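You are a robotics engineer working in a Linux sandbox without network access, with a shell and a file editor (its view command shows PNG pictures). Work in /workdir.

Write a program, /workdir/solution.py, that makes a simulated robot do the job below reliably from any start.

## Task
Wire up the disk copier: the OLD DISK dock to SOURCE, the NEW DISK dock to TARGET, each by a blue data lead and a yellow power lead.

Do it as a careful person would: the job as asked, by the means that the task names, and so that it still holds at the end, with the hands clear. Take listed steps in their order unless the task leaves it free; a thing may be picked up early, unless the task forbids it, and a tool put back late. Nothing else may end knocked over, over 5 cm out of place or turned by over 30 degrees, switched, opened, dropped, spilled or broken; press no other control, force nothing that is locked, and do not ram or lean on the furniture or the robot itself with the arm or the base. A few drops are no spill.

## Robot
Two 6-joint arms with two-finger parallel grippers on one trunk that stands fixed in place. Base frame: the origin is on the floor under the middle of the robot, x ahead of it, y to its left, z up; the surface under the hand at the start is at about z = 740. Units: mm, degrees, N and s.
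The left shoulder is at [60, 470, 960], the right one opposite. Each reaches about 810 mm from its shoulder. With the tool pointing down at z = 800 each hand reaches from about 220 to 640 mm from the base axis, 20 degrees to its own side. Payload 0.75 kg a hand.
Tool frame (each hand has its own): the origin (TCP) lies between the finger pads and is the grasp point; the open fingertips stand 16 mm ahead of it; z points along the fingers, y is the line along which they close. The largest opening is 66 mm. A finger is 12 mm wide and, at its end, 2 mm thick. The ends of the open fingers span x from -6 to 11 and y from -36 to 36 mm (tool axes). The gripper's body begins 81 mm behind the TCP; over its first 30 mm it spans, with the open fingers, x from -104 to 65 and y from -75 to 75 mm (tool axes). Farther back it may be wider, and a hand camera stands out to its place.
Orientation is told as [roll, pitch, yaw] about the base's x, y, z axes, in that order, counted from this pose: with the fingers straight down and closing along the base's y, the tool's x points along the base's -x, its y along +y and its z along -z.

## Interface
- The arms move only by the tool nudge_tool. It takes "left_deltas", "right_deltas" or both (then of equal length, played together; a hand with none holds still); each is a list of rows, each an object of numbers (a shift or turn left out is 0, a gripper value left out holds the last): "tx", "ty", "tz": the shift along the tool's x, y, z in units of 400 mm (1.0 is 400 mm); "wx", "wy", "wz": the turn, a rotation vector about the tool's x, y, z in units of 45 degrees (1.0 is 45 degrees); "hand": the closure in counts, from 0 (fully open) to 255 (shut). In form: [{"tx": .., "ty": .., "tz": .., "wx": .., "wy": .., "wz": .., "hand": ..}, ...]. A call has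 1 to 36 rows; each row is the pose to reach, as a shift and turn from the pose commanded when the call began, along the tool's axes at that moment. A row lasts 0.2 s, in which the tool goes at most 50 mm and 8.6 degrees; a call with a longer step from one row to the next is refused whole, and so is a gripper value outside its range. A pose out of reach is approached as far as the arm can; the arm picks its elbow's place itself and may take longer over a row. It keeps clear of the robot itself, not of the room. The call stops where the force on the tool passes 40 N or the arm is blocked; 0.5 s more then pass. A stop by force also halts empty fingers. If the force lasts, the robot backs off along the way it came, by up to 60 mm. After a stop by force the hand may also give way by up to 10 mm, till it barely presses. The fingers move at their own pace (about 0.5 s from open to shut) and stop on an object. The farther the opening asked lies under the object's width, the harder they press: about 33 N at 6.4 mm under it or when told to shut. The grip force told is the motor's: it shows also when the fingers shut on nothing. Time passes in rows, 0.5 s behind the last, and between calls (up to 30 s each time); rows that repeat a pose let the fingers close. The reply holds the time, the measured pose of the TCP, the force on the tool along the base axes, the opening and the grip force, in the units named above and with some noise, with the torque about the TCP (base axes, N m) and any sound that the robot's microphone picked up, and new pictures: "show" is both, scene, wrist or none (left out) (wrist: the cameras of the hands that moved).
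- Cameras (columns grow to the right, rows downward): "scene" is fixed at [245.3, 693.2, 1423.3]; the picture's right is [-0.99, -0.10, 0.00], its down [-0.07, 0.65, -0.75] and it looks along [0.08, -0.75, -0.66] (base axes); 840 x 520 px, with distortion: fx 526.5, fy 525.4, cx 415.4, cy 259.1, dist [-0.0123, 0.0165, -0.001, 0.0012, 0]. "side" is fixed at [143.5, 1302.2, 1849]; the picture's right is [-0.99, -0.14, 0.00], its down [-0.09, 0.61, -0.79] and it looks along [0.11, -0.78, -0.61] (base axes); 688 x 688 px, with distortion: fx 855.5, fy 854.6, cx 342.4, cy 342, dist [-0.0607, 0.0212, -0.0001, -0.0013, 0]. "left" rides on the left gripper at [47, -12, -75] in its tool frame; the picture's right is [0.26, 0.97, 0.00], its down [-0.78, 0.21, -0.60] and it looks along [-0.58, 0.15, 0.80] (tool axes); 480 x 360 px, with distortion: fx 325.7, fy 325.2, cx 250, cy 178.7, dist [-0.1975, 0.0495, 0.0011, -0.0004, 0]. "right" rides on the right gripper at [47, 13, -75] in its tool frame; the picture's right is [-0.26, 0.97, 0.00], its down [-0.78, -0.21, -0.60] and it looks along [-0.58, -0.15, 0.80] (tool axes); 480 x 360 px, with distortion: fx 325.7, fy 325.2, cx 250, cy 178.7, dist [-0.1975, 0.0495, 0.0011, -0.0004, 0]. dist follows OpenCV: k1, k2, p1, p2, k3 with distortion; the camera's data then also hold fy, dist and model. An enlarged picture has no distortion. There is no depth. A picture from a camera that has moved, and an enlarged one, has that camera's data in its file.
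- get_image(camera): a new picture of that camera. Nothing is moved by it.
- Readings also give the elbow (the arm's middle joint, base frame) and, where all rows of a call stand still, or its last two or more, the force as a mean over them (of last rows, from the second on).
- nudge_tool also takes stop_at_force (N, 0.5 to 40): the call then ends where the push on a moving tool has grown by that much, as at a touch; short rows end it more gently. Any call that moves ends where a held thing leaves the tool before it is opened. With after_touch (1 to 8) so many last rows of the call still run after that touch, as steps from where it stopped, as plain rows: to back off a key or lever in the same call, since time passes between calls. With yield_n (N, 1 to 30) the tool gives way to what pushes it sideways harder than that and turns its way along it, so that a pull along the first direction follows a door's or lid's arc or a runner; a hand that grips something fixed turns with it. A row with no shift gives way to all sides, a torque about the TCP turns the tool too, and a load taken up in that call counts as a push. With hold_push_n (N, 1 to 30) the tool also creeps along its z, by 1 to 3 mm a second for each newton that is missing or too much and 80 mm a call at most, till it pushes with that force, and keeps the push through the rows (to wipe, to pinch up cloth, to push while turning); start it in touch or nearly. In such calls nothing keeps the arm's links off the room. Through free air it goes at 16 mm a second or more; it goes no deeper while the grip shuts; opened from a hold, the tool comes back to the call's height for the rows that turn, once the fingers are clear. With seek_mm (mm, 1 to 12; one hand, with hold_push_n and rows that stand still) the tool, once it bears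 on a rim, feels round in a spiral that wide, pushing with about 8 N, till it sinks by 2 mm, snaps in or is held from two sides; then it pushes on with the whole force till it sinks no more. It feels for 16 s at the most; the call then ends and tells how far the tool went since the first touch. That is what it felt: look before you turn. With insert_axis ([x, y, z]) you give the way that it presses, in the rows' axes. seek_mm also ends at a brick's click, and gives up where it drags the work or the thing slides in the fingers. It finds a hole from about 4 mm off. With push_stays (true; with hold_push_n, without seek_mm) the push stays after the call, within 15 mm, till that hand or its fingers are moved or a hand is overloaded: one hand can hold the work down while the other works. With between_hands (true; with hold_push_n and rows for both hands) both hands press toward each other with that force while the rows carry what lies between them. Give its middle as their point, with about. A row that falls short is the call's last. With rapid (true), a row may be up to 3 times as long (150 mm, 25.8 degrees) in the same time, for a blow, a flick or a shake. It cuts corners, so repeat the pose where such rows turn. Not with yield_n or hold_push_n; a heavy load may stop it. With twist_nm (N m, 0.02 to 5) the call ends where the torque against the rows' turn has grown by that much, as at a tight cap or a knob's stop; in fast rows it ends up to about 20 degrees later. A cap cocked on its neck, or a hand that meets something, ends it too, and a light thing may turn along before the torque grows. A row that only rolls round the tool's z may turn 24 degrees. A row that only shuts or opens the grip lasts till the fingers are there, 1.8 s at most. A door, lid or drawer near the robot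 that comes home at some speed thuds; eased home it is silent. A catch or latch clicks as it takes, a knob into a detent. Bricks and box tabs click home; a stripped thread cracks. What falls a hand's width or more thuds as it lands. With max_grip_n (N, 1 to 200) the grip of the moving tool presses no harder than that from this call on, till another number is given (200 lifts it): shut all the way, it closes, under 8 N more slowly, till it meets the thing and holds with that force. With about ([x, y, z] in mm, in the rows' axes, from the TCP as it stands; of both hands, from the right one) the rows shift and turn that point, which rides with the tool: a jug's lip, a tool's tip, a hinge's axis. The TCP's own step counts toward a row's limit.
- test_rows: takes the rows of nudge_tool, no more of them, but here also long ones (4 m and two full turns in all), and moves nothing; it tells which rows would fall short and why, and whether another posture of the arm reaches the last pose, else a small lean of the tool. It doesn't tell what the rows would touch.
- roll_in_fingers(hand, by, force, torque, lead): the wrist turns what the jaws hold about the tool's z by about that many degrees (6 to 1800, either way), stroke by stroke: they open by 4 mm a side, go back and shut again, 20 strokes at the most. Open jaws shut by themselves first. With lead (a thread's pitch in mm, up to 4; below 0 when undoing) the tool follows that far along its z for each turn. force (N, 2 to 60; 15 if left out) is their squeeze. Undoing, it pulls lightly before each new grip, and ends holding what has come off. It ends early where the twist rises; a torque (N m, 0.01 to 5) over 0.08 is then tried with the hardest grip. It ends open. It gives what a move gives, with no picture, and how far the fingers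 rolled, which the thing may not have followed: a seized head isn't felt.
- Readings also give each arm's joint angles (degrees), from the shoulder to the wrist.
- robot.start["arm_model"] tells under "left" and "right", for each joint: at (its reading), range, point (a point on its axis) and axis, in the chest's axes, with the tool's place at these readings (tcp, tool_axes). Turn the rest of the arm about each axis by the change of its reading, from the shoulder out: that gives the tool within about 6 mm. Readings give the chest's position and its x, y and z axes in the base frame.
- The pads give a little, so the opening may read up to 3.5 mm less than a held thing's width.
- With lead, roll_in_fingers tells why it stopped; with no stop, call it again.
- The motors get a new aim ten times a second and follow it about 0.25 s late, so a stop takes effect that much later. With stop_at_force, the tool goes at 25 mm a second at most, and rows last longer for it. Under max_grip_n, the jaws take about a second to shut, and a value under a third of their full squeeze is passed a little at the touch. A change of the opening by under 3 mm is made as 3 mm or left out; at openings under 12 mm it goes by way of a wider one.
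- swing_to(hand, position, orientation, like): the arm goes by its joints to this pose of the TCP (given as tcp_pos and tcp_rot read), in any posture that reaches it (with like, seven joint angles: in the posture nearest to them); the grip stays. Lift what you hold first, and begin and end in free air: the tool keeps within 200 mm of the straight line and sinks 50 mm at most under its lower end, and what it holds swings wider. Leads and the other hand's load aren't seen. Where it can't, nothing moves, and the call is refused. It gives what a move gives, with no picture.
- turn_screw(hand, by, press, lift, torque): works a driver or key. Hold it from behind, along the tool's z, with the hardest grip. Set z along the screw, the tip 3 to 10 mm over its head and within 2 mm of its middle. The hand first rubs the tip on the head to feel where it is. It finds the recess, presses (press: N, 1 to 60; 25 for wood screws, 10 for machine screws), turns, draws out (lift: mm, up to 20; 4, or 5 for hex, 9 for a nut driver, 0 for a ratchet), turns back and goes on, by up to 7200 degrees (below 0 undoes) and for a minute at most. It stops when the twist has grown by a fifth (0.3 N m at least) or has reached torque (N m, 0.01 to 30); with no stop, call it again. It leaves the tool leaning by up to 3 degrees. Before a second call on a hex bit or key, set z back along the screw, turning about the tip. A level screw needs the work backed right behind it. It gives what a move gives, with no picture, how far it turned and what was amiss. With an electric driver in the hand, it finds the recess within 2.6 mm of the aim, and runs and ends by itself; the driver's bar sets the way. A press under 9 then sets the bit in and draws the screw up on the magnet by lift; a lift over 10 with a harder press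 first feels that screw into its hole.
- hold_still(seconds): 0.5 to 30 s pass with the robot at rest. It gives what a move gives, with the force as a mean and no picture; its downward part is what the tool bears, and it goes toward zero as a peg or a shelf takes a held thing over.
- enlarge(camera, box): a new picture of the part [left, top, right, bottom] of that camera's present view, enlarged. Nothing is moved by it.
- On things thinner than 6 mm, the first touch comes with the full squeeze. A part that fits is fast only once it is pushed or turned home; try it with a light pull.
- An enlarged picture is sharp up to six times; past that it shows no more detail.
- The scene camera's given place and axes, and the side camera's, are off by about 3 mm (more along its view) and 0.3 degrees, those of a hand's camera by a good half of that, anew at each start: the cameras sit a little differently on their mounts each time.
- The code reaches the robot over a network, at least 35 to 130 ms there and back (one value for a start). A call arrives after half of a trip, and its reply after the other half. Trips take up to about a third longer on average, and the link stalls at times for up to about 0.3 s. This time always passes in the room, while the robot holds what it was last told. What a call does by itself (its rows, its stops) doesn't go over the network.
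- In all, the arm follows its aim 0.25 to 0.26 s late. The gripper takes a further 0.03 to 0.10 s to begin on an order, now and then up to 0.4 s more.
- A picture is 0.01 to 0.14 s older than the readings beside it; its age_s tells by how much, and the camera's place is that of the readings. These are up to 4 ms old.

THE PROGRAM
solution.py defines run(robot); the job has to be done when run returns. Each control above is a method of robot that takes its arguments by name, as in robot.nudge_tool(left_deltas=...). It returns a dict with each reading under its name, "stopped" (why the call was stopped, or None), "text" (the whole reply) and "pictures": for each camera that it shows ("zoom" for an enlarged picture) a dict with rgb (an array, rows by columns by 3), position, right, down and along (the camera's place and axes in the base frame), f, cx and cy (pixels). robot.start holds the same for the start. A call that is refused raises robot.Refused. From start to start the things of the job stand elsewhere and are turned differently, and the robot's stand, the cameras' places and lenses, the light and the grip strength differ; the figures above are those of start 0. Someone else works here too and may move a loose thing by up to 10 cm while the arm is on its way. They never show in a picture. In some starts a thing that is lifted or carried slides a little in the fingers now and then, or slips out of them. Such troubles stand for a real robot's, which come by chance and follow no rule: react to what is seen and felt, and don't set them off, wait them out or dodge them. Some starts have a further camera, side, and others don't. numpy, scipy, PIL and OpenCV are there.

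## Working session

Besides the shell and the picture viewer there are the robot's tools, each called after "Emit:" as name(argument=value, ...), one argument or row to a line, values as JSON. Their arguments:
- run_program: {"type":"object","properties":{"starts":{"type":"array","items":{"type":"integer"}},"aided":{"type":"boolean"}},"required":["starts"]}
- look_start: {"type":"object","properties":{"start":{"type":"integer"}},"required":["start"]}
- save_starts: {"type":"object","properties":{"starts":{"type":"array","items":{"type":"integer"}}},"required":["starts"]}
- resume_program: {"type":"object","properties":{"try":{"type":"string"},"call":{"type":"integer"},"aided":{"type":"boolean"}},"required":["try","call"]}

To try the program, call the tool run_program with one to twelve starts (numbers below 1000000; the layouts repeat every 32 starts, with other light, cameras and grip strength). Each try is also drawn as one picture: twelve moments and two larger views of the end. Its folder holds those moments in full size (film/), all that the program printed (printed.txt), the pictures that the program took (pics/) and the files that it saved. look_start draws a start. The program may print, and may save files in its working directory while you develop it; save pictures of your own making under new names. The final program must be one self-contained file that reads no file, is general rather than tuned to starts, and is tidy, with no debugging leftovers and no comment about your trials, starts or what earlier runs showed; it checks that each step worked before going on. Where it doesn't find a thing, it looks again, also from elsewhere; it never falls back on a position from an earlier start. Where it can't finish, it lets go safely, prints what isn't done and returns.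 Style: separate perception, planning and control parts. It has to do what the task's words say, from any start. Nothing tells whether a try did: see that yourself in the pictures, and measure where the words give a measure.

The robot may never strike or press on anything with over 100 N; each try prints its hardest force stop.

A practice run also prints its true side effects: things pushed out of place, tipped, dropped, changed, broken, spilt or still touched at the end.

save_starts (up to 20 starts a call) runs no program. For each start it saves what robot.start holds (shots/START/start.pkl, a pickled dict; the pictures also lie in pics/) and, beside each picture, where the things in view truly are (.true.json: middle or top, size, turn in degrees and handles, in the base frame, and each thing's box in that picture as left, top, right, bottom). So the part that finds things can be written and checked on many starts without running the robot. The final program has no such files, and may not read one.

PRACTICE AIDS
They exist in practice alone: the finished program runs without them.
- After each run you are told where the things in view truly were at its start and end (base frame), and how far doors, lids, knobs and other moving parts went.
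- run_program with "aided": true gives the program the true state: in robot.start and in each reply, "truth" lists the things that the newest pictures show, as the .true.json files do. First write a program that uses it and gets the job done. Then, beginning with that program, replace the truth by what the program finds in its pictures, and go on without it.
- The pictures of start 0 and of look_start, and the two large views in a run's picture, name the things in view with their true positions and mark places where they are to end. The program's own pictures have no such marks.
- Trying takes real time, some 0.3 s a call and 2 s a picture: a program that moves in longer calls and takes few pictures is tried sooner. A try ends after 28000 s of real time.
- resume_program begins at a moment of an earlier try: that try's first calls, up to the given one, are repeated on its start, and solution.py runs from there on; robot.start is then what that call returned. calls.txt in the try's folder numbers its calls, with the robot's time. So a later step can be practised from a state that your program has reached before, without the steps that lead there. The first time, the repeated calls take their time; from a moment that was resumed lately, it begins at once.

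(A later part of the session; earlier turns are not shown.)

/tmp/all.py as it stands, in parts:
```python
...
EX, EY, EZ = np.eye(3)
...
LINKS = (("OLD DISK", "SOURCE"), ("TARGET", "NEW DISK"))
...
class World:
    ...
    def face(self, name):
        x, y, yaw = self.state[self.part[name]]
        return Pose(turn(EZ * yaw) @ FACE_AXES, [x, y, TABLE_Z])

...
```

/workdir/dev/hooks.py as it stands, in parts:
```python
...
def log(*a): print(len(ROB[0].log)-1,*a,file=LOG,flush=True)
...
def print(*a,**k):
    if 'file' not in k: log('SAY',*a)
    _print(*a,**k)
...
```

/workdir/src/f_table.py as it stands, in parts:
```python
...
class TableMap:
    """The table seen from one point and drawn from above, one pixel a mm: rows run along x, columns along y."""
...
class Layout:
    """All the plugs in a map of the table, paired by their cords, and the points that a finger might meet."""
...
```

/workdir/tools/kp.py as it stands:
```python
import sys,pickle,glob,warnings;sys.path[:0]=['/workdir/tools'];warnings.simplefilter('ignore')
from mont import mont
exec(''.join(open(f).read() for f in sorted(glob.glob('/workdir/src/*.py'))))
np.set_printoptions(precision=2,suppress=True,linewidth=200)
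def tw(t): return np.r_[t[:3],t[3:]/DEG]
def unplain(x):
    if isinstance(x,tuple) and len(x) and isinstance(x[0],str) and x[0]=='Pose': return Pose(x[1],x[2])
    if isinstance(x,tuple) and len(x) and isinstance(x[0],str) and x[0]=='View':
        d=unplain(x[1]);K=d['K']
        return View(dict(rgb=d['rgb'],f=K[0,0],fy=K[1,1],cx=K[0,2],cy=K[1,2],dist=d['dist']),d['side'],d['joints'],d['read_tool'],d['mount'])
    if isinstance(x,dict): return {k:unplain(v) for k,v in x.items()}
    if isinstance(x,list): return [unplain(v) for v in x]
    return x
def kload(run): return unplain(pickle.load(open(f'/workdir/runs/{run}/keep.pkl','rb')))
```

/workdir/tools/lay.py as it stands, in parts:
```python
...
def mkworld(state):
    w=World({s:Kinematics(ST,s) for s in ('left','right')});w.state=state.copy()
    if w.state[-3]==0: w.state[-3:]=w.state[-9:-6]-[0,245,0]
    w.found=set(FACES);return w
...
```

```bash
cd /workdir && cat src/j_job.py src/b_models.py; cat dev/hooks.py dev/dbg.py
```

```text
# ======================================================================================
# The job
# ======================================================================================

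class Job:
    """Finds the boxes, then looks, plans and moves one plug at a time until all four leads are home."""

    ROUNDS = 60
    # The places from which the left hand looks over the table (the right one opposite), and its swings there.
    EYES = [(280, 90, 1110), (330, 150, 1080), (240, 60, 1060)]
    SWINGS = np.radians([22, 0, -26, -50])
    NEAR_LINKS = dict(zip(SIDES, LINKS))

    def __init__(self, robot):
        self.world = World({side: Kinematics(robot.start, side) for side in SIDES})
        self.arms = {side: Arm(robot, self.world, side) for side in SIDES}
        self.planner = Planner(self.world)
        self.parked, self.layout, self.finished = set(), None, False
        # The links and kinds that are seen to be joined by one lead, and the sockets whose plugs are seen to be home.
        self.wired, self.home = set(), set()
        # The hand that looks next, whether it was called over for a step, and the looks since the last step.
        self.side, self.called_over, self.fruitless = "left", False, 0

    def lift(self, side):
        arm = self.arms[side]
        if arm.tool.p[2] < TABLE_Z + 140:
            arm.move(backed(arm.tool, 60))

    def park(self, side):
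        if side not in self.parked:
            self.lift(side)
            self.arms[side].travel(tool_pose([300, 400 * SIDES[side], TABLE_Z + 280]), opening=FULL_OPENING)
            self.arms[side].renew_command()
            self.parked.add(side)

    def take_turn(self, side):
        """Gives one arm the table to itself."""
        self.park(other_side(side))
        self.parked.discard(side)
        return self.arms[side]

    def survey(self, side):
        """Finds the copier and the dock on this side by their print, and learns the arm's errors from them."""
        arm, sign, world = self.take_turn(side), SIDES[side], self.world
        self.lift(side)
        for x, y in ((330, 200), (300, 100), (300, 300)):
            if not arm.calibrated:
                arm.travel(tool_pose([x, sign * y, TABLE_Z + 200], -15 * DEG), opening=FULL_OPENING)
                arm.calibrate(arm.look())
        names = []
        for faces, places in ((["old dock", "new dock"], (250, 340, 160)), (["copier"], (40, 130, -30))):
            for x, y in itertools.product((350, 300, 390), places):
                pose = tool_pose([x, sign * y, TABLE_Z + 150], 20 * DEG)
                arm.travel(self.planner.reachable(side, pose), opening=FULL_OPENING)
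                arm.settle()
                name = world.discover(arm.look(), faces)
                if name is not None:
                    names.append(name)
                    break
        for name in reversed(names):
            for offset, lean, yaw in (((-95, 45, 65), 25, -15), ((-110, 5, 105), 12, 20)):
                place = world.face(name).p + np.multiply(offset, [1, sign, 1])
                arm.move(self.planner.reachable(side, tool_pose(place, lean * DEG, sign * yaw * DEG)))
                arm.settle()
                world.observe(arm.look())

    def look_over_table(self, side, eye):
        """Maps the leads from one point, and notes which are in their sockets."""
        arm, sign, views = self.take_turn(side), SIDES[side], []
        turns = [turn(EX * sign * swing) @ tool_pose([0, 0, 0], -20 * DEG).R for swing in self.SWINGS]
        poses = [Pose(axes, np.multiply(eye, [1, sign, 1]) - axes @ arm.mount.p) for axes in turns]
        self.lift(side)
        for pose in poses:
            arm.travel(pose, opening=FULL_OPENING)
            views.append(arm.look())
        self.layout = Layout(TableMap([self.world.shot(view) for view in views]), self.world, self.layout)
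        for crossing in self.layout.crossings():
            self.layout.buried.append(self._lower_lead(arm, poses, crossing))
        arm.renew_command()
        near, filled = self.NEAR_LINKS[side], {(plug.socket, plug.kind) for plug in self.layout.plugs}
        self.home -= {(label, kind) for label in near for kind in PLUGS} - filled
        self.wired = {(link, kind) for link, kind in self.wired if link != near} | self.layout.wired()

    def _lower_lead(self, arm, poses, crossing):
        """A plug of the lead that lies below at a crossing."""
        first, second = crossing.plugs
        if first.kind != second.kind:
            return second if self.layout.first_shows_whole(crossing) else first
        arm.move(max(poses, key=lambda pose: room_in_view(arm.lens, (pose @ arm.mount).inverse()(crossing.point))))
        shot = self.world.shot(arm.zoom(arm.tool.inverse()(crossing.point), 14))
        return second if first_is_on_top(shot, first.kind, crossing.point, crossing.ways) else first

    def _handler(self, side, kind):
        return Handler(self.take_turn(side), self.planner, kind)

    def carry_out(self, step):
        plug, handler = step.plug, self._handler(step.side, step.plug.kind)
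        try:
            for revisions in itertools.count():
                if plug.socket or step.grasp.by_cord or handler.examine(step, self.layout.table.eye):
                    break
                revised = self.planner.step_for(plug, step.label, self.layout)
                if revised is None or revisions == 2:
                    raise Setback("the plug lies out of the fingers' reach")
                step, handler = revised, self._handler(revised.side, plug.kind)
            self.planner.note_move(step)
            if handler.perform(step, self.layout):
                self.home.add((step.label, plug.kind))
        except TROUBLES as trouble:
            print(f"Trying again: {trouble}")
            self.planner.note_failure(step)
            handler.recover(step, self.layout)

    def check_all(self):
        """Looks at each plug from near by, and pushes home any that stands out."""
        self.home = set()
        for label, kind in sorted(SOCKETS, key=lambda socket: self.world.socket(*socket).p[1]):
            handler = self._handler(self.planner.side_for(label, kind), kind)
            try:
                if handler.make_sure(label):
                    self.home.add((label, kind))
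            except TROUBLES:
                handler.recover()
        self.wired = {(link, kind) for link, kind in self.wired if all((label, kind) in self.home for label in link)}
        self.finished = not self.undone()

    def _choose_step(self):
        """The step to take after a look over the table; None if it is better to look again."""
        step = self.planner.next_step(self.layout, self.NEAR_LINKS[self.side])
        if step is None and self.fruitless >= 3:
            step = self.planner.undoing_step(self.layout)
        if step is None:
            self.fruitless += 1
            self.side = other_side(self.side) if self.fruitless % 2 else self.side
        elif self.layout.doubt[step.plug.kind] and step.plug.partner.socket and self.fruitless < 2:
            self.fruitless += 1
        elif step.label not in self.NEAR_LINKS[self.side] and not self.called_over:
            self.side, self.called_over = other_side(self.side), True
        else:
            return step
        return None

    def _round(self):
        """Looks over the table and takes one step, or checks the finished work."""
        if self.world.doubted:
            self.world.forget_doubted()
            for side in reversed(SIDES):
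                self.survey(side)
            if self.world.doubted:
                self.fruitless += 4
                return
        self.look_over_table(self.side, self.EYES[self.fruitless % len(self.EYES)])
        if len(self.wired) == len(LINKS) * len(PLUGS):
            self.fruitless += 1
            self.check_all()
            return
        step = self._choose_step()
        if step is not None:
            self.carry_out(step)
            self.side = next(side for side, link in self.NEAR_LINKS.items() if step.label in link)
            self.called_over, self.fruitless = False, 0

    def work(self):
        for _ in range(self.ROUNDS):
            try:
                self._round()
            except TROUBLES as trouble:
                print(f"Looking again: {trouble}")
                self.fruitless += 1
                for arm in self.arms.values():
                    arm.rest()
            if self.finished or self.fruitless > 8:
                return

    def undone(self):
        return [f"{kind} lead between {link[0]} and {link[1]}" for link in LINKS for kind in PLUGS
                if (link, kind) not in self.wired or any((label, kind) not in self.home for label in link)]


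def run(robot):
    job = Job(robot)
    try:
        job.work()
    except Setback as trouble:
        print(f"Stopping: {trouble}")
    for side in SIDES:
        with suppress(Setback):
            job.park(side)
    undone = job.undone()
    print("Not done: " + "; ".join(undone) if undone else "All four leads are plugged in.")
# ======================================================================================
# Models of the things
# ======================================================================================

TABLE_Z = 740.0
SOCKET_HEIGHT = 52.7


def arc(x, y, rx, ry, first, last, count=14):
    t = np.radians(np.linspace(first, last, count))
    c, s = (np.sign(v) * np.abs(v) ** 0.9 for v in (np.cos(t), np.sin(t)))
    return list(zip(x + rx * c, y + ry * s))


# The strokes of each capital letter in a unit square.
GLYPHS = {
    "A": [[(0, -.05), (.5, 1.03), (1, -.05)], [(.17, .3), (.83, .3)]],
    "C": [arc(.52, .5, .52, .51, 32, 328, 24)],
    "D": [[(0, 0), (0, 1)] + arc(.4, .5, .6, .5, 90, -90) + [(0, 0)]],
    "E": [[(1, 0), (0, 0), (0, 1), (.97, 1)], [(0, .52), (.9, .52)]],
    "G": [arc(.52, .5, .52, .51, 34, 315, 24) + [(1, .16), (1, .44), (.6, .44)]],
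    "I": [[(.5, 0), (.5, 1)]],
    "K": [[(0, 0), (0, 1)], [(0, .35), (.9, 1)], [(.3, .56), (1, 0)]],
    "L": [[(0, 1), (0, 0), (1, 0)]],
    "N": [[(0, 0), (0, 1), (1, 0), (1, 1)]],
    "O": [arc(.5, .5, .5, .51, 0, 360, 30)],
    "P": [[(0, 0), (0, 1)] + arc(.55, .71, .45, .29, 90, -90) + [(0, .42)]],
    "R": [[(0, 0), (0, 1)] + arc(.55, .72, .4, .28, 90, -90) + [(0, .44)], [(.52, .44), (1, -.03)]],
    "S": [arc(.5, .76, .46, .25, 20, 255) + arc(.5, .25, .5, .26, 75, -165)],
    "T": [[(0, 1), (1, 1)], [(.5, 1), (.5, 0)]],
    "U": [[(0, 1)] + arc(.5, .35, .5, .36, 180, 360) + [(1, 1)]],
    "W": [[(0, 1.03), (.25, 0), (.5, 1), (.75, 0), (1, 1.03)]],
}

# Each printed word: its foot and head over the table, its stroke, and each letter's left and right.
WORDS = {
    "DATA": (29.1, 37.7, 1.4, [-16.2, -9.1, -7.1, 1.0, 1.6, 8.1, 8.9, 17.0]),
    "POWER": (30.2, 36.4, 1.1, [-17.6, -13.3, -11.4, -5.6, -4.2, 4.2, 5.9, 9.9, 12.4, 17.3]),
    "SOURCE": (76.1, 85.1, 1.8, [-85.5, -78.4, -75.1, -66.5, -62.8, -55.7, -51.4, -43.9, -40.7, -32.5, -29.2, -22.6]),
    "TARGET": (75.8, 85.3, 1.9, [21.5, 29.2, 30.6, 39.7, 43.4, 51.4, 54.8, 64.0, 68.1, 75.1, 78.1, 85.6]),
    "OLD DISK": (69.2, 80.6, 2.7,
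                 [-46.0, -34.8, -29.8, -22.2, -17.5, -8.0, 2.5, 12.0, 16.6, 17.3, 21.9, 31.2, 36.0, 45.6]),
    "NEW DISK": (69.4, 80.4, 2.5,
                 [-46.0, -37.2, -31.9, -23.8, -20.5, -4.6, 4.7, 13.8, 18.4, 19.0, 23.5, 32.4, 36.9, 46.2]),
}


class Face:
    """The printed front of a box, drawn in grey: u runs to the right from its middle, v up from the table."""

    SCALE = 8
    TOP, BOTTOM = 95, 15
    # A socket's mouth stands a little proud of the print, so from above it looks lower than it is.
    HOLE_V = SOCKET_HEIGHT - 0.2

    def __init__(self, half_width, light, words, sockets):
        self.half_width = half_width
        self.sockets = sockets
        ground, self.ink = (200, 40) if light else (40, 200)
        self.canvas = np.full(((self.TOP - self.BOTTOM) * self.SCALE, 2 * half_width * self.SCALE), ground, np.uint8)
        for word in words:
            self._word(word, 0)
        for (_, kind), u in sockets.items():
            self._word(kind.upper(), u)
            if not light:
                self._plate(u, SOCKET_HEIGHT, 12.05, 8.55, 170)
            if kind == "data":
                self._plate(u, self.HOLE_V, 6.7, 2.9, 30)
            else:
                angles = np.linspace(0, 2 * np.pi, 24, endpoint=False)
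                self._fill(np.c_[u + 3.27 * np.cos(angles), self.HOLE_V + 3.27 * np.sin(angles)], 30)
        if light:
            frame = np.array([(4.5, 23.0), (103.3, 23.0), (105.3, 25.0), (105.3, 87.5), (103.3, 89.5),
                              (4.5, 89.5), (2.5, 87.5), (2.5, 25.0), (4.5, 23.0)])
            self._stroke(frame, 0.7)
            self._stroke(frame * [-1, 1], 0.7)
        self.picture = self.canvas.astype(np.float32)

    def _fill(self, corners, shade):
        points = (np.array(corners) * [1, -1] + [self.half_width, self.TOP]) * self.SCALE * 16 - 8
        cv2.fillConvexPoly(self.canvas, np.round(points).astype(np.int32), shade, cv2.LINE_AA, 4)

    def _plate(self, u, v, half_u, half_v, shade):
        half = np.array([half_u, half_v]) - 0.5 / self.SCALE
        self._fill([u, v] + half * [(-1, -1), (1, -1), (1, 1), (-1, 1)], shade)

    def _stroke(self, points, width):
        half = width / 2 - 0.5 / self.SCALE
            if np.hypot(*(b - a)) > 1e-6:
                way = unit(b - a)
                side = np.array([-way[1], way[0]]) * half
                end = way * half * (1 if np.abs(way).max() > 0.999 else 0.3)
                self._fill([a - end + side, b + end + side, b + end - side, a - end - side], self.ink)

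    def _word(self, word, u):
        foot, head, width, edges = WORDS[word]
        for letter, left, right in zip(word.replace(" ", ""), edges[::2], edges[1::2]):
            for line in GLYPHS[letter]:
                self._stroke(np.array(line) * [right - left, head - foot] + [left + u, foot], width)


FACES = {
    "copier": Face(110, True, ["SOURCE", "TARGET"], {("SOURCE", "power"): -80, ("SOURCE", "data"): -28,
                                                     ("TARGET", "data"): 28, ("TARGET", "power"): 80}),
    "old dock": Face(60, False, ["OLD DISK"], {("OLD DISK", "data"): -25, ("OLD DISK", "power"): 25}),
    "new dock": Face(60, False, ["NEW DISK"], {("NEW DISK", "power"): -25, ("NEW DISK", "data"): 25}),
}
# Each box as blocks: how far behind its face they begin and end, their half width and their height.
DOCK_BLOCKS = [(0, 85, 63, 89), (42, 70, 52, 187)]
BLOCKS = {"copier": [(0, 125, 111, 113)], "old dock": DOCK_BLOCKS, "new dock": DOCK_BLOCKS}
# The axes u, v and outward of a face that looks at the robot.
FACE_AXES = np.array([[0.0, 0, -1], [-1, 0, 0], [0, 1, 0]])


def face_with(label):
    """The name of the face on which the sockets with this label are."""
    return next(name for name, face in FACES.items() if (label, "data") in face.sockets)


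@dataclass
class PlugShape:
    """A plug about its body's middle: x points to the metal nose, and z is up as it lies flat."""
    length: float
    width: float
    height: float
    rounding: float
    boot_length: float
    boot_radii: tuple
    nose_length: float
    cord_radius: float

    @property
    def tip(self):
        return EX * (self.length / 2 + self.nose_length)

    @property
    def tail(self):
        return -EX * (self.length / 2 + self.boot_length)

    @property
    def seat(self):
        """Its pose, pushed home, in the axes of a socket's mouth."""
        return Pose(p=-EX * (self.length / 2 - 0.3))

    def body(self):
        a, b = np.meshgrid(np.linspace(0, np.pi / 2, 4), np.linspace(0, np.pi / 2, 4))
        corner = np.c_[(np.cos(a) * np.cos(b)).ravel(), (np.sin(a) * np.cos(b)).ravel(), np.sin(b).ravel()]
        corner = (corner - 1) * self.rounding + np.array([self.length, self.width, self.height]) / 2
        return np.vstack([corner * signs for signs in itertools.product((-1, 1), repeat=3)])

    def boot(self):
        return np.vstack([ring(-self.length / 2, self.boot_radii[0]), ring(self.tail[0], self.boot_radii[1])])

    def cord_stub(self):
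        return np.vstack([ring(self.tail[0], self.cord_radius), ring(self.tail[0] - 40, self.cord_radius + 3)])


def ring(x, radius):
    angles = np.linspace(0, 2 * np.pi, 20, endpoint=False)
    return np.c_[np.full(20, x), radius * np.cos(angles), radius * np.sin(angles)]


PLUGS = {
    "data": PlugShape(30.0, 16.0, 10.0, 2.0, 10.0, (4.0, 2.85), 9.0, 2.2),
    "power": PlugShape(30.0, 11.0, 11.0, 2.0, 10.0, (4.2, 2.6), 10.0, 2.0),
}

CORD_LENGTH = 355.0
# The sockets to be joined, left to right; each pair takes one lead of each kind.
LINKS = (("OLD DISK", "SOURCE"), ("TARGET", "NEW DISK"))
SOCKETS = [(label, kind) for link in LINKS for label in link for kind in PLUGS]

FULL_OPENING = 66.0
# A finger's cross-sections from its tip back: z, the x of its two edges, and its two faces' distance from the pad.
FINGER_SECTIONS = [(16, -6, 8, 0, 2), (-40, -23, 21, 4, 28), (-57, -29, 29, 6, 29)]

# The edges that outline the open fingertips for the left hand's camera, each with its finger on the same side.
FINGER_EDGES = [((-12.4, -36.1, -15.1), (-3.7, -33.9, 16.0)), ((-4.0, -33.1, 16.0), (8.0, -32.9, 16.0)),
                ((8.7, -35.1, 16.3), (13.2, -44.8, -6.2)), ((13.2, 44.9, -6.2), (8.5, 35.0, 16.2)),
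                ((8.0, 32.8, 16.1), (-4.0, 33.2, 15.9)), ((-3.2, 34.3, 15.8), (-11.9, 35.7, -15.3))]


def finger_corners(opening, sign):
    """The corners of one finger, in the tool's axes."""
    return np.array([(x, sign * (opening / 2 + y), z) for z, *edges in FINGER_SECTIONS
                     for x in edges[:2] for y in edges[2:]], float)


def hand_points(opening):
    """Points all over the fingers, their rail and the housings over them, in the tool's axes."""
    parts = [finger_corners(opening, -1), finger_corners(opening, 1)]
    for spans in (((-22, 22), (-77, 77), (-72, -100)), ((-102, -60), (-22, 22), (-91, -130)),
                  ((38, 64), (-25, 25), (-68, -92))):
        parts.append(np.array(list(itertools.product(*spans)), float))
    return np.vstack([np.linspace(a, b, 7) for part in parts for a, b in itertools.combinations(part, 2)])


import time as _time
LOG=open('log.txt','w');ROB=[None]
def log(*a): print(len(ROB[0].log)-1,*a,file=LOG,flush=True)
def extra(o): return [l for l in o['text'].split('\n') if not l.startswith(('left_','right_','chest','clock','stops so','left joints allow','right joints allow'))]
def hook(owner,name,after):
    f=owner[name] if isinstance(owner,dict) else getattr(owner,name)
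    def g(*a,**k):
        r=f(*a,**k);after(r,*a,**k);return r
    if isinstance(owner,dict): owner[name]=g
    else: setattr(owner,name,g)
def ang(H): return np.round(turn_vector(H.R@turn(EY*np.pi))/DEG,1)
G=globals();SHARE=[0];SUM=[]
def _bf(r,*a,**k): SHARE[0]=round(r[1],2)
hook(G,'best_fit',_bf)
def _ll(r,shot,plug):
    keep('loose',n=len(ROB[0].log)-1,view=shot[0],cam=shot[1],kind=plug.kind,prior=plug.pose,pose=r);log('  loose',SHARE[0],r and r.p-plug.pose.p,r and turn_vector(plug.pose.R.T@r.R)/DEG)
hook(G,'locate_loose_plug',_ll)
def _sl(r,shots,plug,eye):
    keep('search',n=len(ROB[0].log)-1,views=[s[0] for s in shots],cams=[s[1] for s in shots],kind=plug.kind,prior=plug.pose,eye=eye,pose=r);log('  SEARCH',SHARE[0],r and r.p-plug.pose.p,r and turn_vector(plug.pose.R.T@r.R)/DEG)
hook(G,'search_loose_plug',_sl)
def _ft(r,shot,kind,point,ways):
    keep('cross',n=len(ROB[0].log)-1,view=shot[0],cam=shot[1],kind=kind,point=point,ways=ways,first=r)
hook(G,'first_is_on_top',_ft)
hook(Job,'_lower_lead',lambda r,s,arm,poses,c:log('  CROSS',c.point.round(),'lower',r.kind,r.pose.p.round()))
_sa=Handler._shut_at
def _sa2(s,tool,opening):
    g=s.arm.grip
    def grip(o,**k):
        log('  short',(tool.p-s.arm.tool.p)@tool.R);g(o,**k)
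    s.arm.grip=grip
    try: _sa(s,tool,opening)
    finally: del s.arm.grip
Handler._shut_at=_sa2
hook(Handler,'_square_up',lambda r,s:log('  SQUARED',s.arm.opening))
def _lh(r,v,kind,hold):
    keep('held',n=len(ROB[0].log)-1,view=v,kind=kind,prior=hold,pose=r);log('  held',SHARE[0],r and r.p,r and ang(r))
hook(G,'locate_held_plug',_lh)
def _gs(r,shot,kind,seat):
    keep('gap',n=len(ROB[0].log)-1,view=shot[0],cam=shot[1],kind=kind,seat=seat,gap=r);log('  gap',SHARE[0],kind,r and round(r,2))
hook(G,'gap_to_seat',_gs)
hook(TableMap,'__init__',lambda r,s,shots:setattr(s,'src',([x[0] for x in shots],[x[1] for x in shots])))
def _ly(r,s,table,world,earlier=None):
    keep('map',n=len(ROB[0].log)-1,views=table.src[0],cams=table.src[1],state=world.state.copy(),cov=world.covariance.copy(),lj=world.last_joints.copy())
    log('MAP',table.src[0][0].side,s.doubt,len(s.strays),[(p.kind[0],int(p.pose.p[0]),int(p.pose.p[1]),round(p.heading/DEG),round(p.score,2)) for p in s.plugs if not p.socket])
hook(Layout,'__init__',_ly)
def st(r): return r and (round(float(r.cost),2),r.plug.kind,r.plug.pose.p.round(),round(r.plug.roll/DEG),r.side,r.label,r.spot and (r.spot.p.round(),round(np.arctan2(r.spot.R[1,0],r.spot.R[0,0])/DEG)),'CORD' if r.grasp.by_cord else '',r.grasp.hold.p.round(1),ang(r.grasp.hold)[1],r.grasp.opening,round(float(r.grasp.cost),2))
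hook(Planner,'next_step',lambda r,s,lay,near:log('STEP',st(r)))
hook(Planner,'undoing_step',lambda r,s,lay:log('UNDO',st(r)))
def _pu(r,s,step,lift): log('  PICKED',st(step));abs(lift[0])<1e-6 and log('  UP');SUM.append(step.plug.kind[0]+('move' if step.spot else step.label)[0])
hook(Handler,'pick_up',_pu)
hook(Handler,'drag',lambda r,s,step:(log('  DRAGGED',st(step)),SUM.append(step.plug.kind[0]+'drag')))
hook(World,'discover',lambda r,s,v,n:log('discover',v.side,r,r and s.face(r).p))
hook(World,'observe',lambda r,s,v:log('  obs',r,tw(s.error(v.side,v.joints))))
hook(Arm,'rehearse',lambda r,s,pose,*a,**k:log('  rehearsed',tw(pose.twist_to(s.tool))[:3],'trim',tw(r),'q',(s.joints/DEG).round()))
hook(Arm,'grip',lambda r,s,o,**k:o==0 and not k and log('  grip',s.opening,s.reply[s.side+'_gripper_force'],s.force))
def _pl(r,s,*a,**k):
    if extra(s.reply): log('  !',extra(s.reply))
hook(Arm,'_play',_pl)
_ph=Handler._push_home
def _ph2(s,label,tool,pushes):
    tr=[s._depth(label).round(1).tolist()];p=s.arm.push
    def push(pose,F,pt): p(pose,F,pt);tr.append((round(np.linalg.norm(F)),round(s._depth(label)[0],1),round(-s.arm.force[0])))
    s.arm.push=push
    try: r=_ph(s,label,tool,pushes)
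    finally: del s.arm.push
    log('  PUSH',s.arm.side,label,s.kind,r,str(tr).replace('np.float64',''),'end',s._depth(label),s.arm.force);SUM.append('' if r else 'x');return r
Handler._push_home=_ph2
_print=print
def print(*a,**k):
    if 'file' not in k: log('SAY',*a)
    _print(*a,**k)
_run=run
def run(robot):
    resumed='arm_model' not in robot.start or robot.start['clock']>1
    ROB[0]=robot=Rec(robot);t=_time.time()
    if resumed:
        st=dict(pickle.load(open('/workdir/runs/'+open('/workdir/dev/resume.txt').read().strip()+'/calls.pkl','rb'))[0][2]);pics={}
        for s in SIDES:
            o=robot.r.hold_still(seconds=0.5)
            robot.r.swing_to(hand=s,position=o[s+'_tcp_pos'],orientation=o[s+'_tcp_rot'],like=o[s+'_joint angles'])
        o=robot.r.hold_still(seconds=0.7)
        for s in SIDES: pics[s]=robot.r.get_image(camera=s)['pictures'][s]
        st.update(o);st['pictures']=pics;robot.start=st;robot.log[0]=('start',{},st)
    try: _run(robot)
    finally: dump(robot);_print(' '.join(filter(None,SUM)),'real %d s'%(_time.time()-t))
import pickle
np.set_printoptions(precision=2,suppress=True,linewidth=200)
class Rec:
    def __init__(s,r): s.r=r;s.start=r.start;s.Refused=r.Refused;s.log=[('start',{},r.start)]
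    def __getattr__(s,n):
        def f(**k):
            o=getattr(s.r,n)(**k);s.log.append((n,k,o));return o
        return f
KEEP=[]
def keep(tag,**k): KEEP.append(dict(tag=tag,**k))
def plain(x):
    if isinstance(x,Pose): return ('Pose',x.R,x.p)
    if isinstance(x,View): return ('View',{k:plain(v) for k,v in x.__dict__.items() if k in ('rgb','K','dist','side','joints','read_tool','mount')})
    if isinstance(x,dict): return {k:plain(v) for k,v in x.items()}
    if isinstance(x,list): return [plain(v) for v in x]
    return x
def dump(robot):
    pickle.dump(plain(KEEP),open('keep.pkl','wb'))
    pickle.dump([(n,k,{a:b for a,b in o.items() if a!='pictures'}) for n,k,o in robot.log],open('calls.pkl','wb'))
def tw(t): return np.r_[t[:3],t[3:]/DEG]
```

```bash
cd /workdir && cat tools/replan2.py tools/seq.py tools/lay.py; grep -E "STEP|SAY|CROSS|PICKED|DRAGGED" runs/030_start120004/log.txt | head -60 | cut -c1-190
```

```text
import sys,time,re;sys.path[:0]=['/workdir/tools']
from lay import *
def st(r): return r and '%.1f %s%s>%s%s%s g%.1f'%(r.cost,r.plug.kind[0],r.plug.pose.p[:2].round().astype(int).tolist(),r.label[0],' @%s'%r.spot.p[:2].round().astype(int).tolist() if r.spot else '',' CORD' if r.grasp.by_cord else ' HIGH' if abs(r.grasp.hold.p[2]-(16+4.8-PLUGS[r.plug.kind].height/2))<.01 else '',r.grasp.cost)
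for a in sys.argv[1:]:
    run,_,sel=a.partition(':');M=[k for k in kload(run) if k['tag']=='map']
    blocks=re.split(r'\n\d+ MAP ',open(f'runs/{run}/log.txt').read())[1:]
    for i in ([int(x) for x in sel.split(',')] if sel else range(len(M))):
        b=blocks[i];old=re.search(r"STEP \(([\d.]+), '(\w)\w+', array\(\[ *(\d+)\., +(-?\d+)\.,.*?'(?:left|right)', '(\w)[\w ]+', (None|\(array)(.*)",b)
        if not old or (not sel and float(old[1])<1.0): continue
        m=M[i];w=mkworld(m['state']);L=Layout(TableMap(list(zip(m['views'],m['cams']))),w)
        for k,x,y in re.findall(r'lower (\w+) \[ *(\d+)\. +(-?\d+)\.',b): L.buried.append(min([p for p in L.plugs if p.kind==k],key=lambda p:np.hypot(*(p.pose.p[:2]-[int(x),int(y)]))))
        t=time.time();r=Planner(w).next_step(L,LINKS[m['views'][0].side=='right'])
        same=r and r.plug.kind[0]==old[2] and abs(r.plug.pose.p[1]-int(old[4]))<8 and (r.spot is None)==(old[6]=='None') and r.grasp.by_cord==('CORD' in old[7]) and 'HIGH' not in st(r)
        if sel or not same: print(run[4:],i,'old',old[1],old[2],old[3],old[4],old[5],'' if old[6]=='None' else 'CORD' if 'CORD' in old[7] else 'move','| new',st(r),'%.0fs'%(time.time()-t),flush=True)
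import sys;sys.path[:0]=['/workdir/tools']
from lay import *
from PIL import Image
ims=[]
for a in sys.argv[1:]:
    run,_,sel=a.partition(':');M=[k for k in kload(run) if k['tag']=='map']
    for i in ([int(x) for x in sel.split(',')] if sel else range(len(M))):
        m=M[i];T=TableMap(list(zip(m['views'],m['cams'])));im=T.rgb.astype(np.uint8)[::-1,::-1][10:370,70:950]
        im=cv2.resize(im,None,fx=.55,fy=.55,interpolation=cv2.INTER_AREA);cv2.putText(im,f'{run[-7:]} {i} n{m["n"]}',(2,192),0,.4,(255,0,0));ims.append(im)
while len(ims)%3: ims.append(ims[0]*0)
Image.fromarray(np.vstack([np.hstack(ims[i:i+3]) for i in range(0,len(ims),3)])).save('/workdir/v.png')
import sys;sys.path[:0]=['/workdir/tools']
from kp import *
ST=pickle.load(open('/workdir/shots/0/start.pkl','rb'))
def mkworld(state):
    w=World({s:Kinematics(ST,s) for s in ('left','right')});w.state=state.copy()
    if w.state[-3]==0: w.state[-3:]=w.state[-9:-6]-[0,245,0]
    w.found=set(FACES);return w
def drawlay(L):
    T=L.table;im=T.rgb.astype(np.uint8).copy();px=lambda P:np.round(T.cell(P)[...,::-1]*8).astype(np.int32)
    for i,(p,c) in enumerate(L.cords.items()): cv2.polylines(im,[px(c)],False,((255,0,0),(0,255,0),(255,0,255),(0,0,0))[i%4],1,cv2.LINE_AA,3)
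    for p in L.plugs:
        w=PLUGS[p.kind].width/2;cv2.polylines(im,[px(p.pose([(-15,-w,0),(15,-w,0),(24,0,0),(15,w,0),(-15,w,0)]))],True,(255,255,255) if p.socket else (255,0,0),1,cv2.LINE_AA,3)
    return im[::-1,::-1].copy()
50   CROSS [338.   7. 742.] lower data [421.  37. 745.]
50   CROSS [ 310. -110.  742.] lower data [421.  37. 745.]
50   CROSS [279. 145. 742.] lower power [398. 267. 746.]
50 STEP (2.33, 'data', array([421.,  37., 745.]), 0, 'left', 'TARGET', (array([377., -55., 745.]), 0), '', array([ 0.5,  0. , 14.7]), np.float64(20.0), 34.0, 0.0)
61   CROSS [344.   7. 742.] lower data [424.  38. 745.]
61   CROSS [391. 125. 742.] lower power [459. 163. 746.]
61   CROSS [ 312. -107.  742.] lower data [424.  38. 745.]
61 STEP (0.8, 'data', array([465., -75., 745.]), 0, 'right', 'NEW DISK', (array([ 427., -157.,  745.]), 0), '', array([ 0.5,  0. , 14.7]), np.float64(20.0), 34.0, 0.0)
69   PICKED (0.8, 'data', array([464., -76., 744.]), -1, 'right', 'NEW DISK', (array([ 427., -157.,  745.]), 0), '', array([ 0.5,  0. , 14.7]), np.float64(20.0), 34.0, 0.0)
85   CROSS [342.   7. 742.] lower data [ 427. -154.  745.]
85   CROSS [391. 125. 742.] lower power [459. 163. 746.]
85   CROSS [ 275. -110.  742.] lower data [ 427. -154.  745.]
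85 STEP (1.5, 'power', array([377., -93., 746.]), 0, 'right', 'TARGET', None, '', array([ 2.7,  0. , 13.8]), np.float64(26.0), 29.0, 0.0)
94   PICKED (1.5, 'power', array([378., -93., 745.]), -1, 'right', 'TARGET', None, '', array([ 2.7,  0. , 13.8]), np.float64(26.0), 29.0, 0.0)
131   CROSS [342.   7. 742.] lower data [ 427. -154.  745.]
131   CROSS [390. 125. 742.] lower power [458. 163. 746.]
131 STEP (0.0, 'power', array([ 403., -211.,  746.]), 0, 'right', 'NEW DISK', None, '', array([ 2.7,  0. , 13.8]), np.float64(26.0), 29.0, 0.0)
140   PICKED (0.0, 'power', array([ 402., -211.,  745.]), -1, 'right', 'NEW DISK', None, '', array([ 2.7,  0. , 13.8]), np.float64(26.0), 29.0, 0.0)
180   CROSS [342.   7. 742.] lower data [ 428. -155.  745.]
180   CROSS [390. 123. 742.] lower power [458. 162. 746.]
180 STEP (4.0, 'data', array([424.,  37., 745.]), 0, 'right', 'TARGET', None, '', array([ 2.9,  0. , 14.2]), np.float64(26.0), 34.0, 0.0)
188   PICKED (4.0, 'data', array([422.,  36., 745.]), 0, 'right', 'TARGET', None, '', array([ 2.9,  0. , 14.2]), np.float64(26.0), 34.0, 0.0)
223   CROSS [377. 116. 742.] lower power [459. 162. 746.]
223 STEP (0.0, 'data', array([ 429., -152.,  745.]), 0, 'right', 'NEW DISK', None, '', array([ 2.9,  0. , 14.2]), np.float64(26.0), 34.0, 0.0)
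233   PICKED (0.0, 'data', array([ 427., -153.,  744.]), -1, 'right', 'NEW DISK', None, '', array([ 2.9,  0. , 14.2]), np.float64(26.0), 34.0, 0.0)
268 STEP (1.23, 'data', array([433.,  87., 745.]), 0, 'left', 'OLD DISK', (array([402., 163., 745.]), 35), '', array([ 0.5,  0. , 14.7]), np.float64(20.0), 34.0, 0.0)
277 STEP (3.46, 'data', array([432.,  87., 745.]), 0, 'left', 'OLD DISK', (array([352., 143., 745.]), 35), '', array([ 0.5,  0. , 14.7]), np.float64(20.0), 34.0, 0.0)
287   PICKED (3.46, 'data', array([432.,  87., 744.]), 2, 'left', 'OLD DISK', (array([352., 143., 745.]), 35), '', array([ 0.5,  0. , 14.7]), np.float64(20.0), 34.0, 0.0)
301   CROSS [309. 107. 742.] lower power [456. 163. 746.]
301 STEP (3.63, 'data', array([ 405., -124.,  745.]), 0, 'right', 'SOURCE', None, '', array([ 3. ,  0. , 14.5]), np.float64(31.0), 28.0, 1.3)
312   PICKED (3.63, 'data', array([ 405., -124.,  745.]), 0, 'right', 'SOURCE', None, '', array([ 3. ,  0. , 14.5]), np.float64(31.0), 28.0, 1.3)
319 SAY Trying again: held like this, the plug can't go in
339   CROSS [344. 101. 742.] lower power [456. 162. 746.]
339 STEP (2.6, 'data', array([357., 131., 745.]), 0, 'left', 'OLD DISK', None, '', array([ 2.9,  0. , 14.2]), np.float64(26.0), 28.0, 0.29)
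347   PICKED (2.6, 'data', array([358., 132., 745.]), 1, 'left', 'OLD DISK', None, '', array([ 2.9,  0. , 14.2]), np.float64(26.0), 28.0, 0.29)
354 SAY Trying again: held like this, the plug can't go in
372   CROSS [321. 103. 742.] lower power [398. 267. 746.]
372 STEP (3.6, 'data', array([431., 222., 745.]), 0, 'left', 'OLD DISK', None, '', array([ 2.9,  0. , 14.2]), np.float64(26.0), 34.0, 0.0)
382   PICKED (3.6, 'data', array([430., 220., 745.]), 1, 'left', 'OLD DISK', None, '', array([ 2.9,  0. , 14.2]), np.float64(26.0), 34.0, 0.0)
418 STEP (1.5, 'power', array([457., 161., 746.]), 0, 'left', 'SOURCE', None, '', array([ 2.7,  0. , 13.8]), np.float64(26.0), 29.0, 0.0)
427   PICKED (1.5, 'power', array([456., 161., 746.]), 0, 'left', 'SOURCE', None, '', array([ 2.7,  0. , 13.8]), np.float64(26.0), 29.0, 0.0)
464 STEP (0.0, 'power', array([399., 264., 746.]), 0, 'left', 'OLD DISK', None, '', array([ 2.7,  0. , 13.8]), np.float64(26.0), 29.0, 0.0)
473   PICKED (0.0, 'power', array([398., 265., 746.]), 1, 'left', 'OLD DISK', None, '', array([ 2.7,  0. , 13.8]), np.float64(26.0), 29.0, 0.0)
508 STEP (1.95, 'data', array([450., -33., 745.]), 0, 'left', 'SOURCE', (array([404.,  20., 745.]), -47), 'CORD', array([-78.3,  58.9,   9.7]), np.float64(-0.0), 24.4, 0.46)
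513 SAY Trying again: the fingers didn't shut on the cord
526 STEP (3.08, 'data', array([453., -42., 745.]), 0, 'left', 'SOURCE', (array([408.,  12., 745.]), -50), 'CORD', array([ 89.7, -54.7,   9.7]), np.float64(-0.0), 24.4, 0.56)
530 SAY Trying again: the fingers didn't shut on the cord
543 STEP (3.27, 'data', array([456., -47., 745.]), 0, 'left', 'SOURCE', (array([401.,  17., 745.]), -55), 'CORD', array([-77.9,  37.6,   9.7]), np.float64(-0.0), 24.4, 0.35)
548 SAY Trying again: the fingers didn't shut on the cord
561 STEP (4.21, 'data', array([455., -51., 745.]), 0, 'left', 'SOURCE', (array([405.,  25., 745.]), -34), 'CORD', array([-38.7,  66.4,  22. ]), np.float64(13.6), 24.4, 0.61)
566 SAY Trying again: the fingers didn't shut on the cord
579 STEP (5.64, 'data', array([440., -52., 745.]), 0, 'right', 'SOURCE', (array([402.,  21., 745.]), -70), '', array([ 0.5,  0. , 14.7]), np.float64(0.0), 34.0, 4.7)
589 SAY Trying again: the plug isn't where it was
603 STEP (6.06, 'data', array([441., -52., 745.]), 0, 'right', 'SOURCE', (array([377.,  21., 745.]), 0), '', array([ 1. ,  0. , 15.8]), np.float64(-0.0), 34.0, 4.9)
622 SAY Trying again: the fingers didn't shut on the cord
636 STEP (5.67, 'data', array([441., -63., 745.]), 0, 'right', 'SOURCE', (array([402.,  21., 745.]), -70), '', array([ 0.5,  0. , 14.7]), np.float64(0.0), 34.0, 4.72)
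646 SAY Trying again: the plug isn't where it was
660 STEP (4.66, 'data', array([434., -56., 745.]), 0, 'left', 'SOURCE', None, '', array([ 3. ,  0. , 14.5]), np.float64(31.0), 34.0, 4.66)
677 SAY Trying again: the fingers didn't shut on the cord
690 STEP None
```

```bash
cd /workdir && python tools/seq.py 030_start120004:0,1,2,3,4,5,6,7,8
```

```text
(no output)
```

View /workdir/v.png

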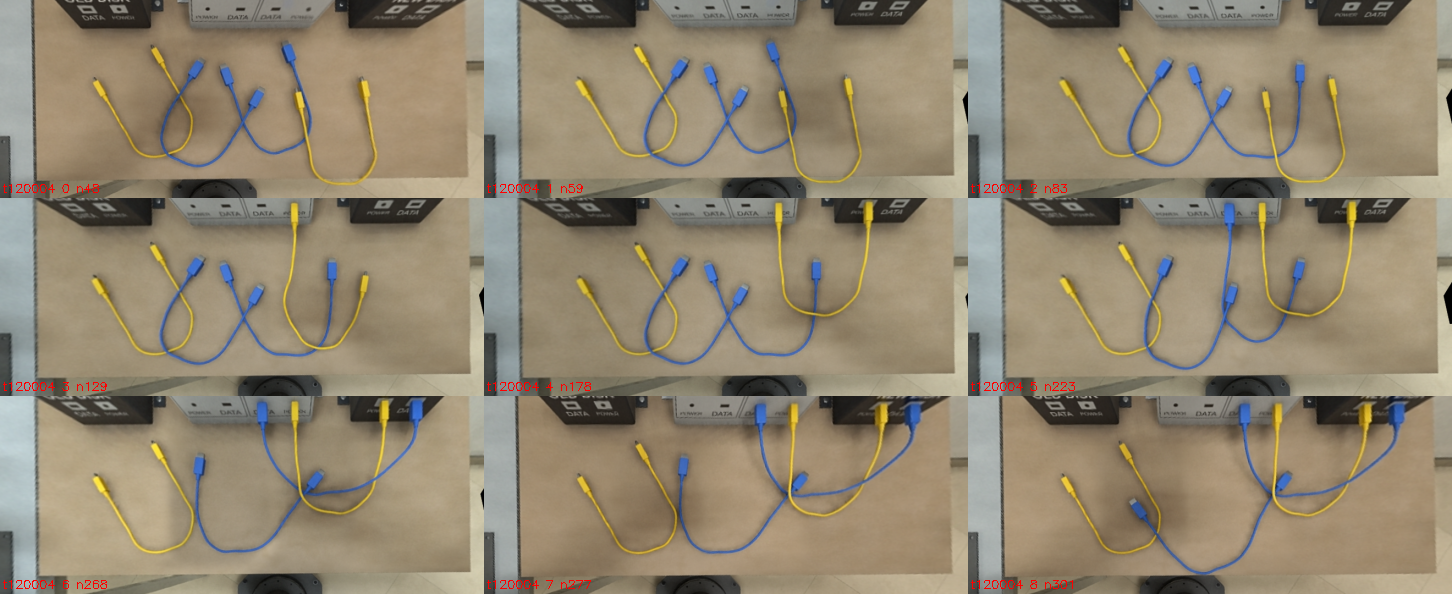

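```bash
cd /workdir && cat > tools/encl.py <<'EOF'
import sys,time,re,glob;sys.path[:0]=['/workdir/tools']
from lay import *
for run in sorted(r.split('/')[1] for p in sys.argv[1:] for r in glob.glob('runs/'+p+'_start*')):
    try: txt=open(f'runs/{run}/log.txt').read()
    except OSError: continue
    blocks=re.split(r'\n\d+ MAP ',txt)[1:];M=None
    for i,b in enumerate(blocks):
        old=re.search(r"STEP \(([\d.]+), '(\w+)', array\(\[ *(\d+)\., +(-?\d+)\.,.*?'(?:left|right)', '([\w ]+)', (None|\(array)(.*)",b)
        if not old: continue
        M=M or [k for k in kload(run) if k['tag']=='map']
        w=mkworld(M[i]['state']);cy=w.face('copier').p[1];x,y=int(old[3]),int(old[4]);lab=old[5];left=lab in LINKS[0]
        buried=[(k,int(a),int(c)) for k,a,c in re.findall(r'lower (\w+) \[ *(\d+)\. +(-?\d+)\.',b)]
        if (left and y<cy-15) or (not left and y>cy+15):
            L=Layout(TableMap(list(zip(M[i]['views'],M[i]['cams']))),w);ins=[]
            for p,c in L.cords.items():
                if p.socket and p.partner.socket and (p.socket in LINKS[0])!=left:
                    poly=np.vstack([p.pose(EX*40),c,p.partner.pose(EX*40)])[:,:2].astype(np.float32)
                    d=cv2.pointPolygonTest(poly,(float(x),float(y)),True)
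                    if d>-15: ins.append((p.kind,round(d)))
            if ins: print(run,i,old[1],old[2],x,y,'cy',round(cy),lab,'CORD' if 'CORD' in old[7] else 'direct' if old[6]=='None' else 'move',ins,re.findall(r'SAY (.*)',b),flush=True)
EOF
time python tools/encl.py 025 026 027 028 030
```

```text
026_start68 10 2.85 data 426 32 cy -7 TARGET direct [('data', -1)] []
027_start100 8 3.55 data 406 -125 cy -8 SOURCE direct [('data', 33), ('power', 34)] ["Trying again: held like this, the plug can't go in"]
027_start45 9 3.7 data 438 65 cy -8 TARGET CORD [('data', 34), ('power', -7)] ["Trying again: the fingers didn't shut on the cord"]
027_start45 11 4.46 data 409 62 cy -8 TARGET move [('data', 28), ('power', -11)] []
027_start92 12 2.51 data 373 -57 cy -9 SOURCE direct [('data', -13)] []
030_start120004 8 3.63 data 405 -124 cy -7 SOURCE direct [('data', 33), ('power', 31)] ["Trying again: held like this, the plug can't go in"]
030_start120004 13 1.95 data 450 -33 cy -7 SOURCE CORD [('data', -2)] ["Trying again: the fingers didn't shut on the cord"]
030_start120004 15 3.27 data 456 -47 cy -7 SOURCE CORD [('data', 11)] ["Trying again: the fingers didn't shut on the cord"]
030_start120004 16 4.21 data 455 -51 cy -7 SOURCE CORD [('data', 16)] ["Trying again: the fingers didn't shut on the cord"]
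030_start120004 17 5.64 data 440 -52 cy -7 SOURCE move [('data', 15), ('power', -11)] ["Trying again: the plug isn't where it was"]
030_start120004 18 6.06 data 441 -52 cy -7 SOURCE move [('data', 17), ('power', -11)] ["Trying again: the fingers didn't shut on the cord"]
030_start120004 19 5.67 data 441 -63 cy -7 SOURCE move [('data', 11), ('power', -11)] ["Trying again: the plug isn't where it was"]
030_start120004 20 4.66 data 434 -56 cy -7 SOURCE direct [('data', 3), ('power', -12)] ["Trying again: the fingers didn't shut on the cord"]
030_start120004 22 3.03 data 436 -46 cy -7 SOURCE direct [('data', -8)] []
030_start120004 23 4.77 data 433 -55 cy -7 SOURCE direct [('data', 6), ('power', -13)] ['Trying again: the hand is held back']
030_start120004 24 4.93 data 429 -58 cy -7 SOURCE move [('data', 6), ('power', -10)] ["Trying again: the fingers didn't shut on the cord"]
030_start120004 26 2.9 data 432 -49 cy -7 SOURCE direct [('data', -9)] []
030_start120004 27 4.66 data 429 -62 cy -7 SOURCE direct [('data', 13), ('power', -7)] ["Trying again: the fingers didn't shut on the cord"]
030_start120004 28 5.56 data 430 -59 cy -7 SOURCE move [('data', 8), ('power', -9)] ['Trying again: the hand is held back']
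030_start120004 29 4.58 data 432 -56 cy -7 SOURCE direct [('data', 5), ('power', -13)] ["Trying again: stopped in row 4 (left hand): the force on the tool changed by as much as was asked; the commanded pose now lies on the row's line, as far along as the tool got"]
030_start120004 30 3.18 data 393 -77 cy -7 SOURCE move [('data', 15), ('power', 19)] ['Trying again: stopped in row 5 (right hand): the force on the tool passed its limit at 45 N (the readings are from after the stop); the commanded pose is now the measured one']
030_start90011 9 2.86 data 404 -144 cy -11 SOURCE move [('data', 25), ('power', 41)] []
030_start90011 29 3.5 data 470 -28 cy -11 SOURCE CORD [('data', -12)] []
Still running in the background as job /tmp/bash_jobs.1000/404da1ba156f (pid 10219).
```

```bash
cd /workdir && python tools/seq.py 030_start90011:0,1,2,3,4,5,6,7,8,9,10,11; grep -E "STEP|SAY|CROSS" runs/030_start90011/log.txt | head -44 | sed 's/array//g; s/np.float64//g' | cut -c1-150
```

```text
50   CROSS [277. -30. 742.] lower data [ 415. -149.  745.]
50 STEP (3.09, 'power', ([ 403., -236.,  746.]), 0, 'right', 'TARGET', None, '', ([ 2.7,  0. , 13.8]), (26.0), 29.0, 0.0)
61   CROSS [278. -24. 742.] lower data [441. -28. 745.]
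61 STEP (2.38, 'power', ([ 405., -234.,  746.]), 0, 'right', 'TARGET', None, '', ([ 2.7,  0. , 13.8]), (26.0), 29.0, 0.0)
110   CROSS [280. -26. 742.] lower data [ 418. -147.  745.]
110 STEP (0.0, 'power', ([ 437., -344.,  746.]), 0, 'right', 'NEW DISK', None, '', ([ 2.7,  0. , 13.8]), (26.0), 29.0, 0.0)
154   CROSS [278. -29. 742.] lower data [ 417. -148.  745.]
154 STEP (4.0, 'data', ([442., -29., 745.]), 0, 'right', 'TARGET', None, '', ([ 2.9,  0. , 14.2]), (26.0), 34.0, 0.0)
199 STEP (0.0, 'data', ([ 418., -149.,  745.]), 0, 'right', 'NEW DISK', None, '', ([ 2.9,  0. , 14.2]), (26.0), 34.0, 0.0)
244 STEP (0.8, 'data', ([415.,  45., 745.]), 0, 'left', 'OLD DISK', (([435., 119., 745.]), 0), '', ([ 0.5,  0. , 14.7]), (20.0), 34.0, 0.0)
253 STEP (0.89, 'data', ([414.,  43., 745.]), 0, 'left', 'OLD DISK', (([435., 139., 745.]), 35), '', ([ 0.5,  0. , 14.7]), (20.0), 34.0, 0.0)
277 STEP (2.39, 'power', ([436., 223., 746.]), 0, 'left', 'SOURCE', None, '', ([ 2.7,  0. , 13.8]), (26.0), 29.0, 0.0)
324 STEP (0.0, 'power', ([409., 332., 746.]), 0, 'left', 'OLD DISK', None, '', ([ 2.7,  0. , 13.8]), (26.0), 29.0, 0.0)
368 STEP (2.86, 'data', ([ 404., -144.,  745.]), 0, 'right', 'SOURCE', (([387.,  -3., 745.]), -70), '', ([-4.2,  0. , 16.4]), (0.0), 34.0, 0.4)
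407 STEP (1.69, 'data', ([403., -17., 745.]), 0, 'left', 'SOURCE', None, '', ([ 2.9,  0. , 14.2]), (26.0), 34.0, 0.0)
442 STEP (1.89, 'data', ([404.,  -3., 745.]), 0, 'left', 'SOURCE', None, '', ([ 2.9,  0. , 14.2]), (26.0), 34.0, 0.0)
468 STEP None
477 STEP (3.0, 'data', ([359.,   9., 745.]), 0, 'left', 'SOURCE', None, '', ([-4.7,  0. , 18. ]), (26.0), 34.0, 0.35)
486 STEP None
494 STEP (2.38, 'data', ([363.,   2., 745.]), 0, 'left', 'SOURCE', None, '', ([-4.2,  0. , 18.9]), (31.0), 34.0, 0.4)
529 STEP (2.17, 'data', ([408.,   4., 745.]), 0, 'left', 'SOURCE', None, '', ([ 2.9,  0. , 14.2]), (26.0), 34.0, 0.0)
565 STEP None
574 STEP None
582 STEP None
591 STEP None
600 STEP None
628 STEP (1.63, 'data', ([355., -51., 745.]), 0, 'right', 'TARGET', (([437., -39., 745.]), 0), '', ([ 9.9,  0. , 11.3]), (20.0), 34.0, 0.42)
659 STEP (0.76, 'data', ([ 459., -141.,  745.]), 0, 'right', 'TARGET', None, '', ([ 2.9,  0. , 14.2]), (26.0), 23.0, 0.76)
716 STEP (4.71, 'data', ([421.,  69., 745.]), 0, 'right', 'OLD DISK', (([411., 138., 745.]), 70), '', ([-10.3,   0. ,  24.2]), (35.0), 34.0, 0.95)
725 STEP (3.91, 'data', ([419.,  65., 745.]), 0, 'right', 'OLD DISK', (([411., 138., 745.]), 70), '', ([-10.3,   0. ,  24.2]), (35.0), 28.0, 0.95)
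750 STEP (3.39, 'data', ([410., 124., 745.]), 0, 'left', 'OLD DISK', (([436., 158., 745.]), 0), '', ([ 0.7,  0. , 12.8]), (5.0), 34.0, 0.06)
773 STEP (1.93, 'data', ([428., 151., 745.]), 0, 'left', 'OLD DISK', None, '', ([ 2.9,  0. , 14.2]), (26.0), 34.0, 0.0)
819 STEP None
828 STEP (3.5, 'data', ([470., -28., 745.]), 0, 'left', 'SOURCE', (([400.,  32., 745.]), -45), 'CORD', ([-41.8,  33.5,  22.8]), (14.4), 24.4, 0.67)
837 STEP (3.45, 'data', ([474., -48., 745.]), 0, 'left', 'SOURCE', (([420.,   2., 745.]), -44), 'CORD', ([-59.1,  61.8,  27.4]), (14.2), 24.4, 0.61)
845 STEP None
854 STEP None
881 STEP (1.31, 'data', ([453.,  -2., 745.]), 0, 'right', 'SOURCE', None, '', ([ 0.9,  0. , 15.8]), (31.0), 34.0, 1.13)
899 SAY Trying again: the fingers didn't shut on the cord
912 STEP (1.31, 'data', ([460.,  -1., 745.]), 0, 'right', 'SOURCE', None, '', ([ 0.9,  0. , 15.8]), (31.0), 34.0, 1.14)
929 SAY Trying again: the fingers didn't shut on the cord
942 STEP (1.21, 'data', ([463.,  -5., 745.]), 0, 'right', 'SOURCE', None, '', ([ 0.9,  0. , 15.8]), (31.0), 34.0, 1.03)
972 STEP (2.69, 'data', ([446., -13., 745.]), 0, 'right', 'SOURCE', None, '', ([ 0.9,  0. , 15.8]), (31.0), 23.0, 2.5)
980 STEP (2.78, 'data', ([445., -14., 745.]), 0, 'right', 'SOURCE', None, '', ([ 0.9,  0. , 15.8]), (31.0), 34.0, 2.58)
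```

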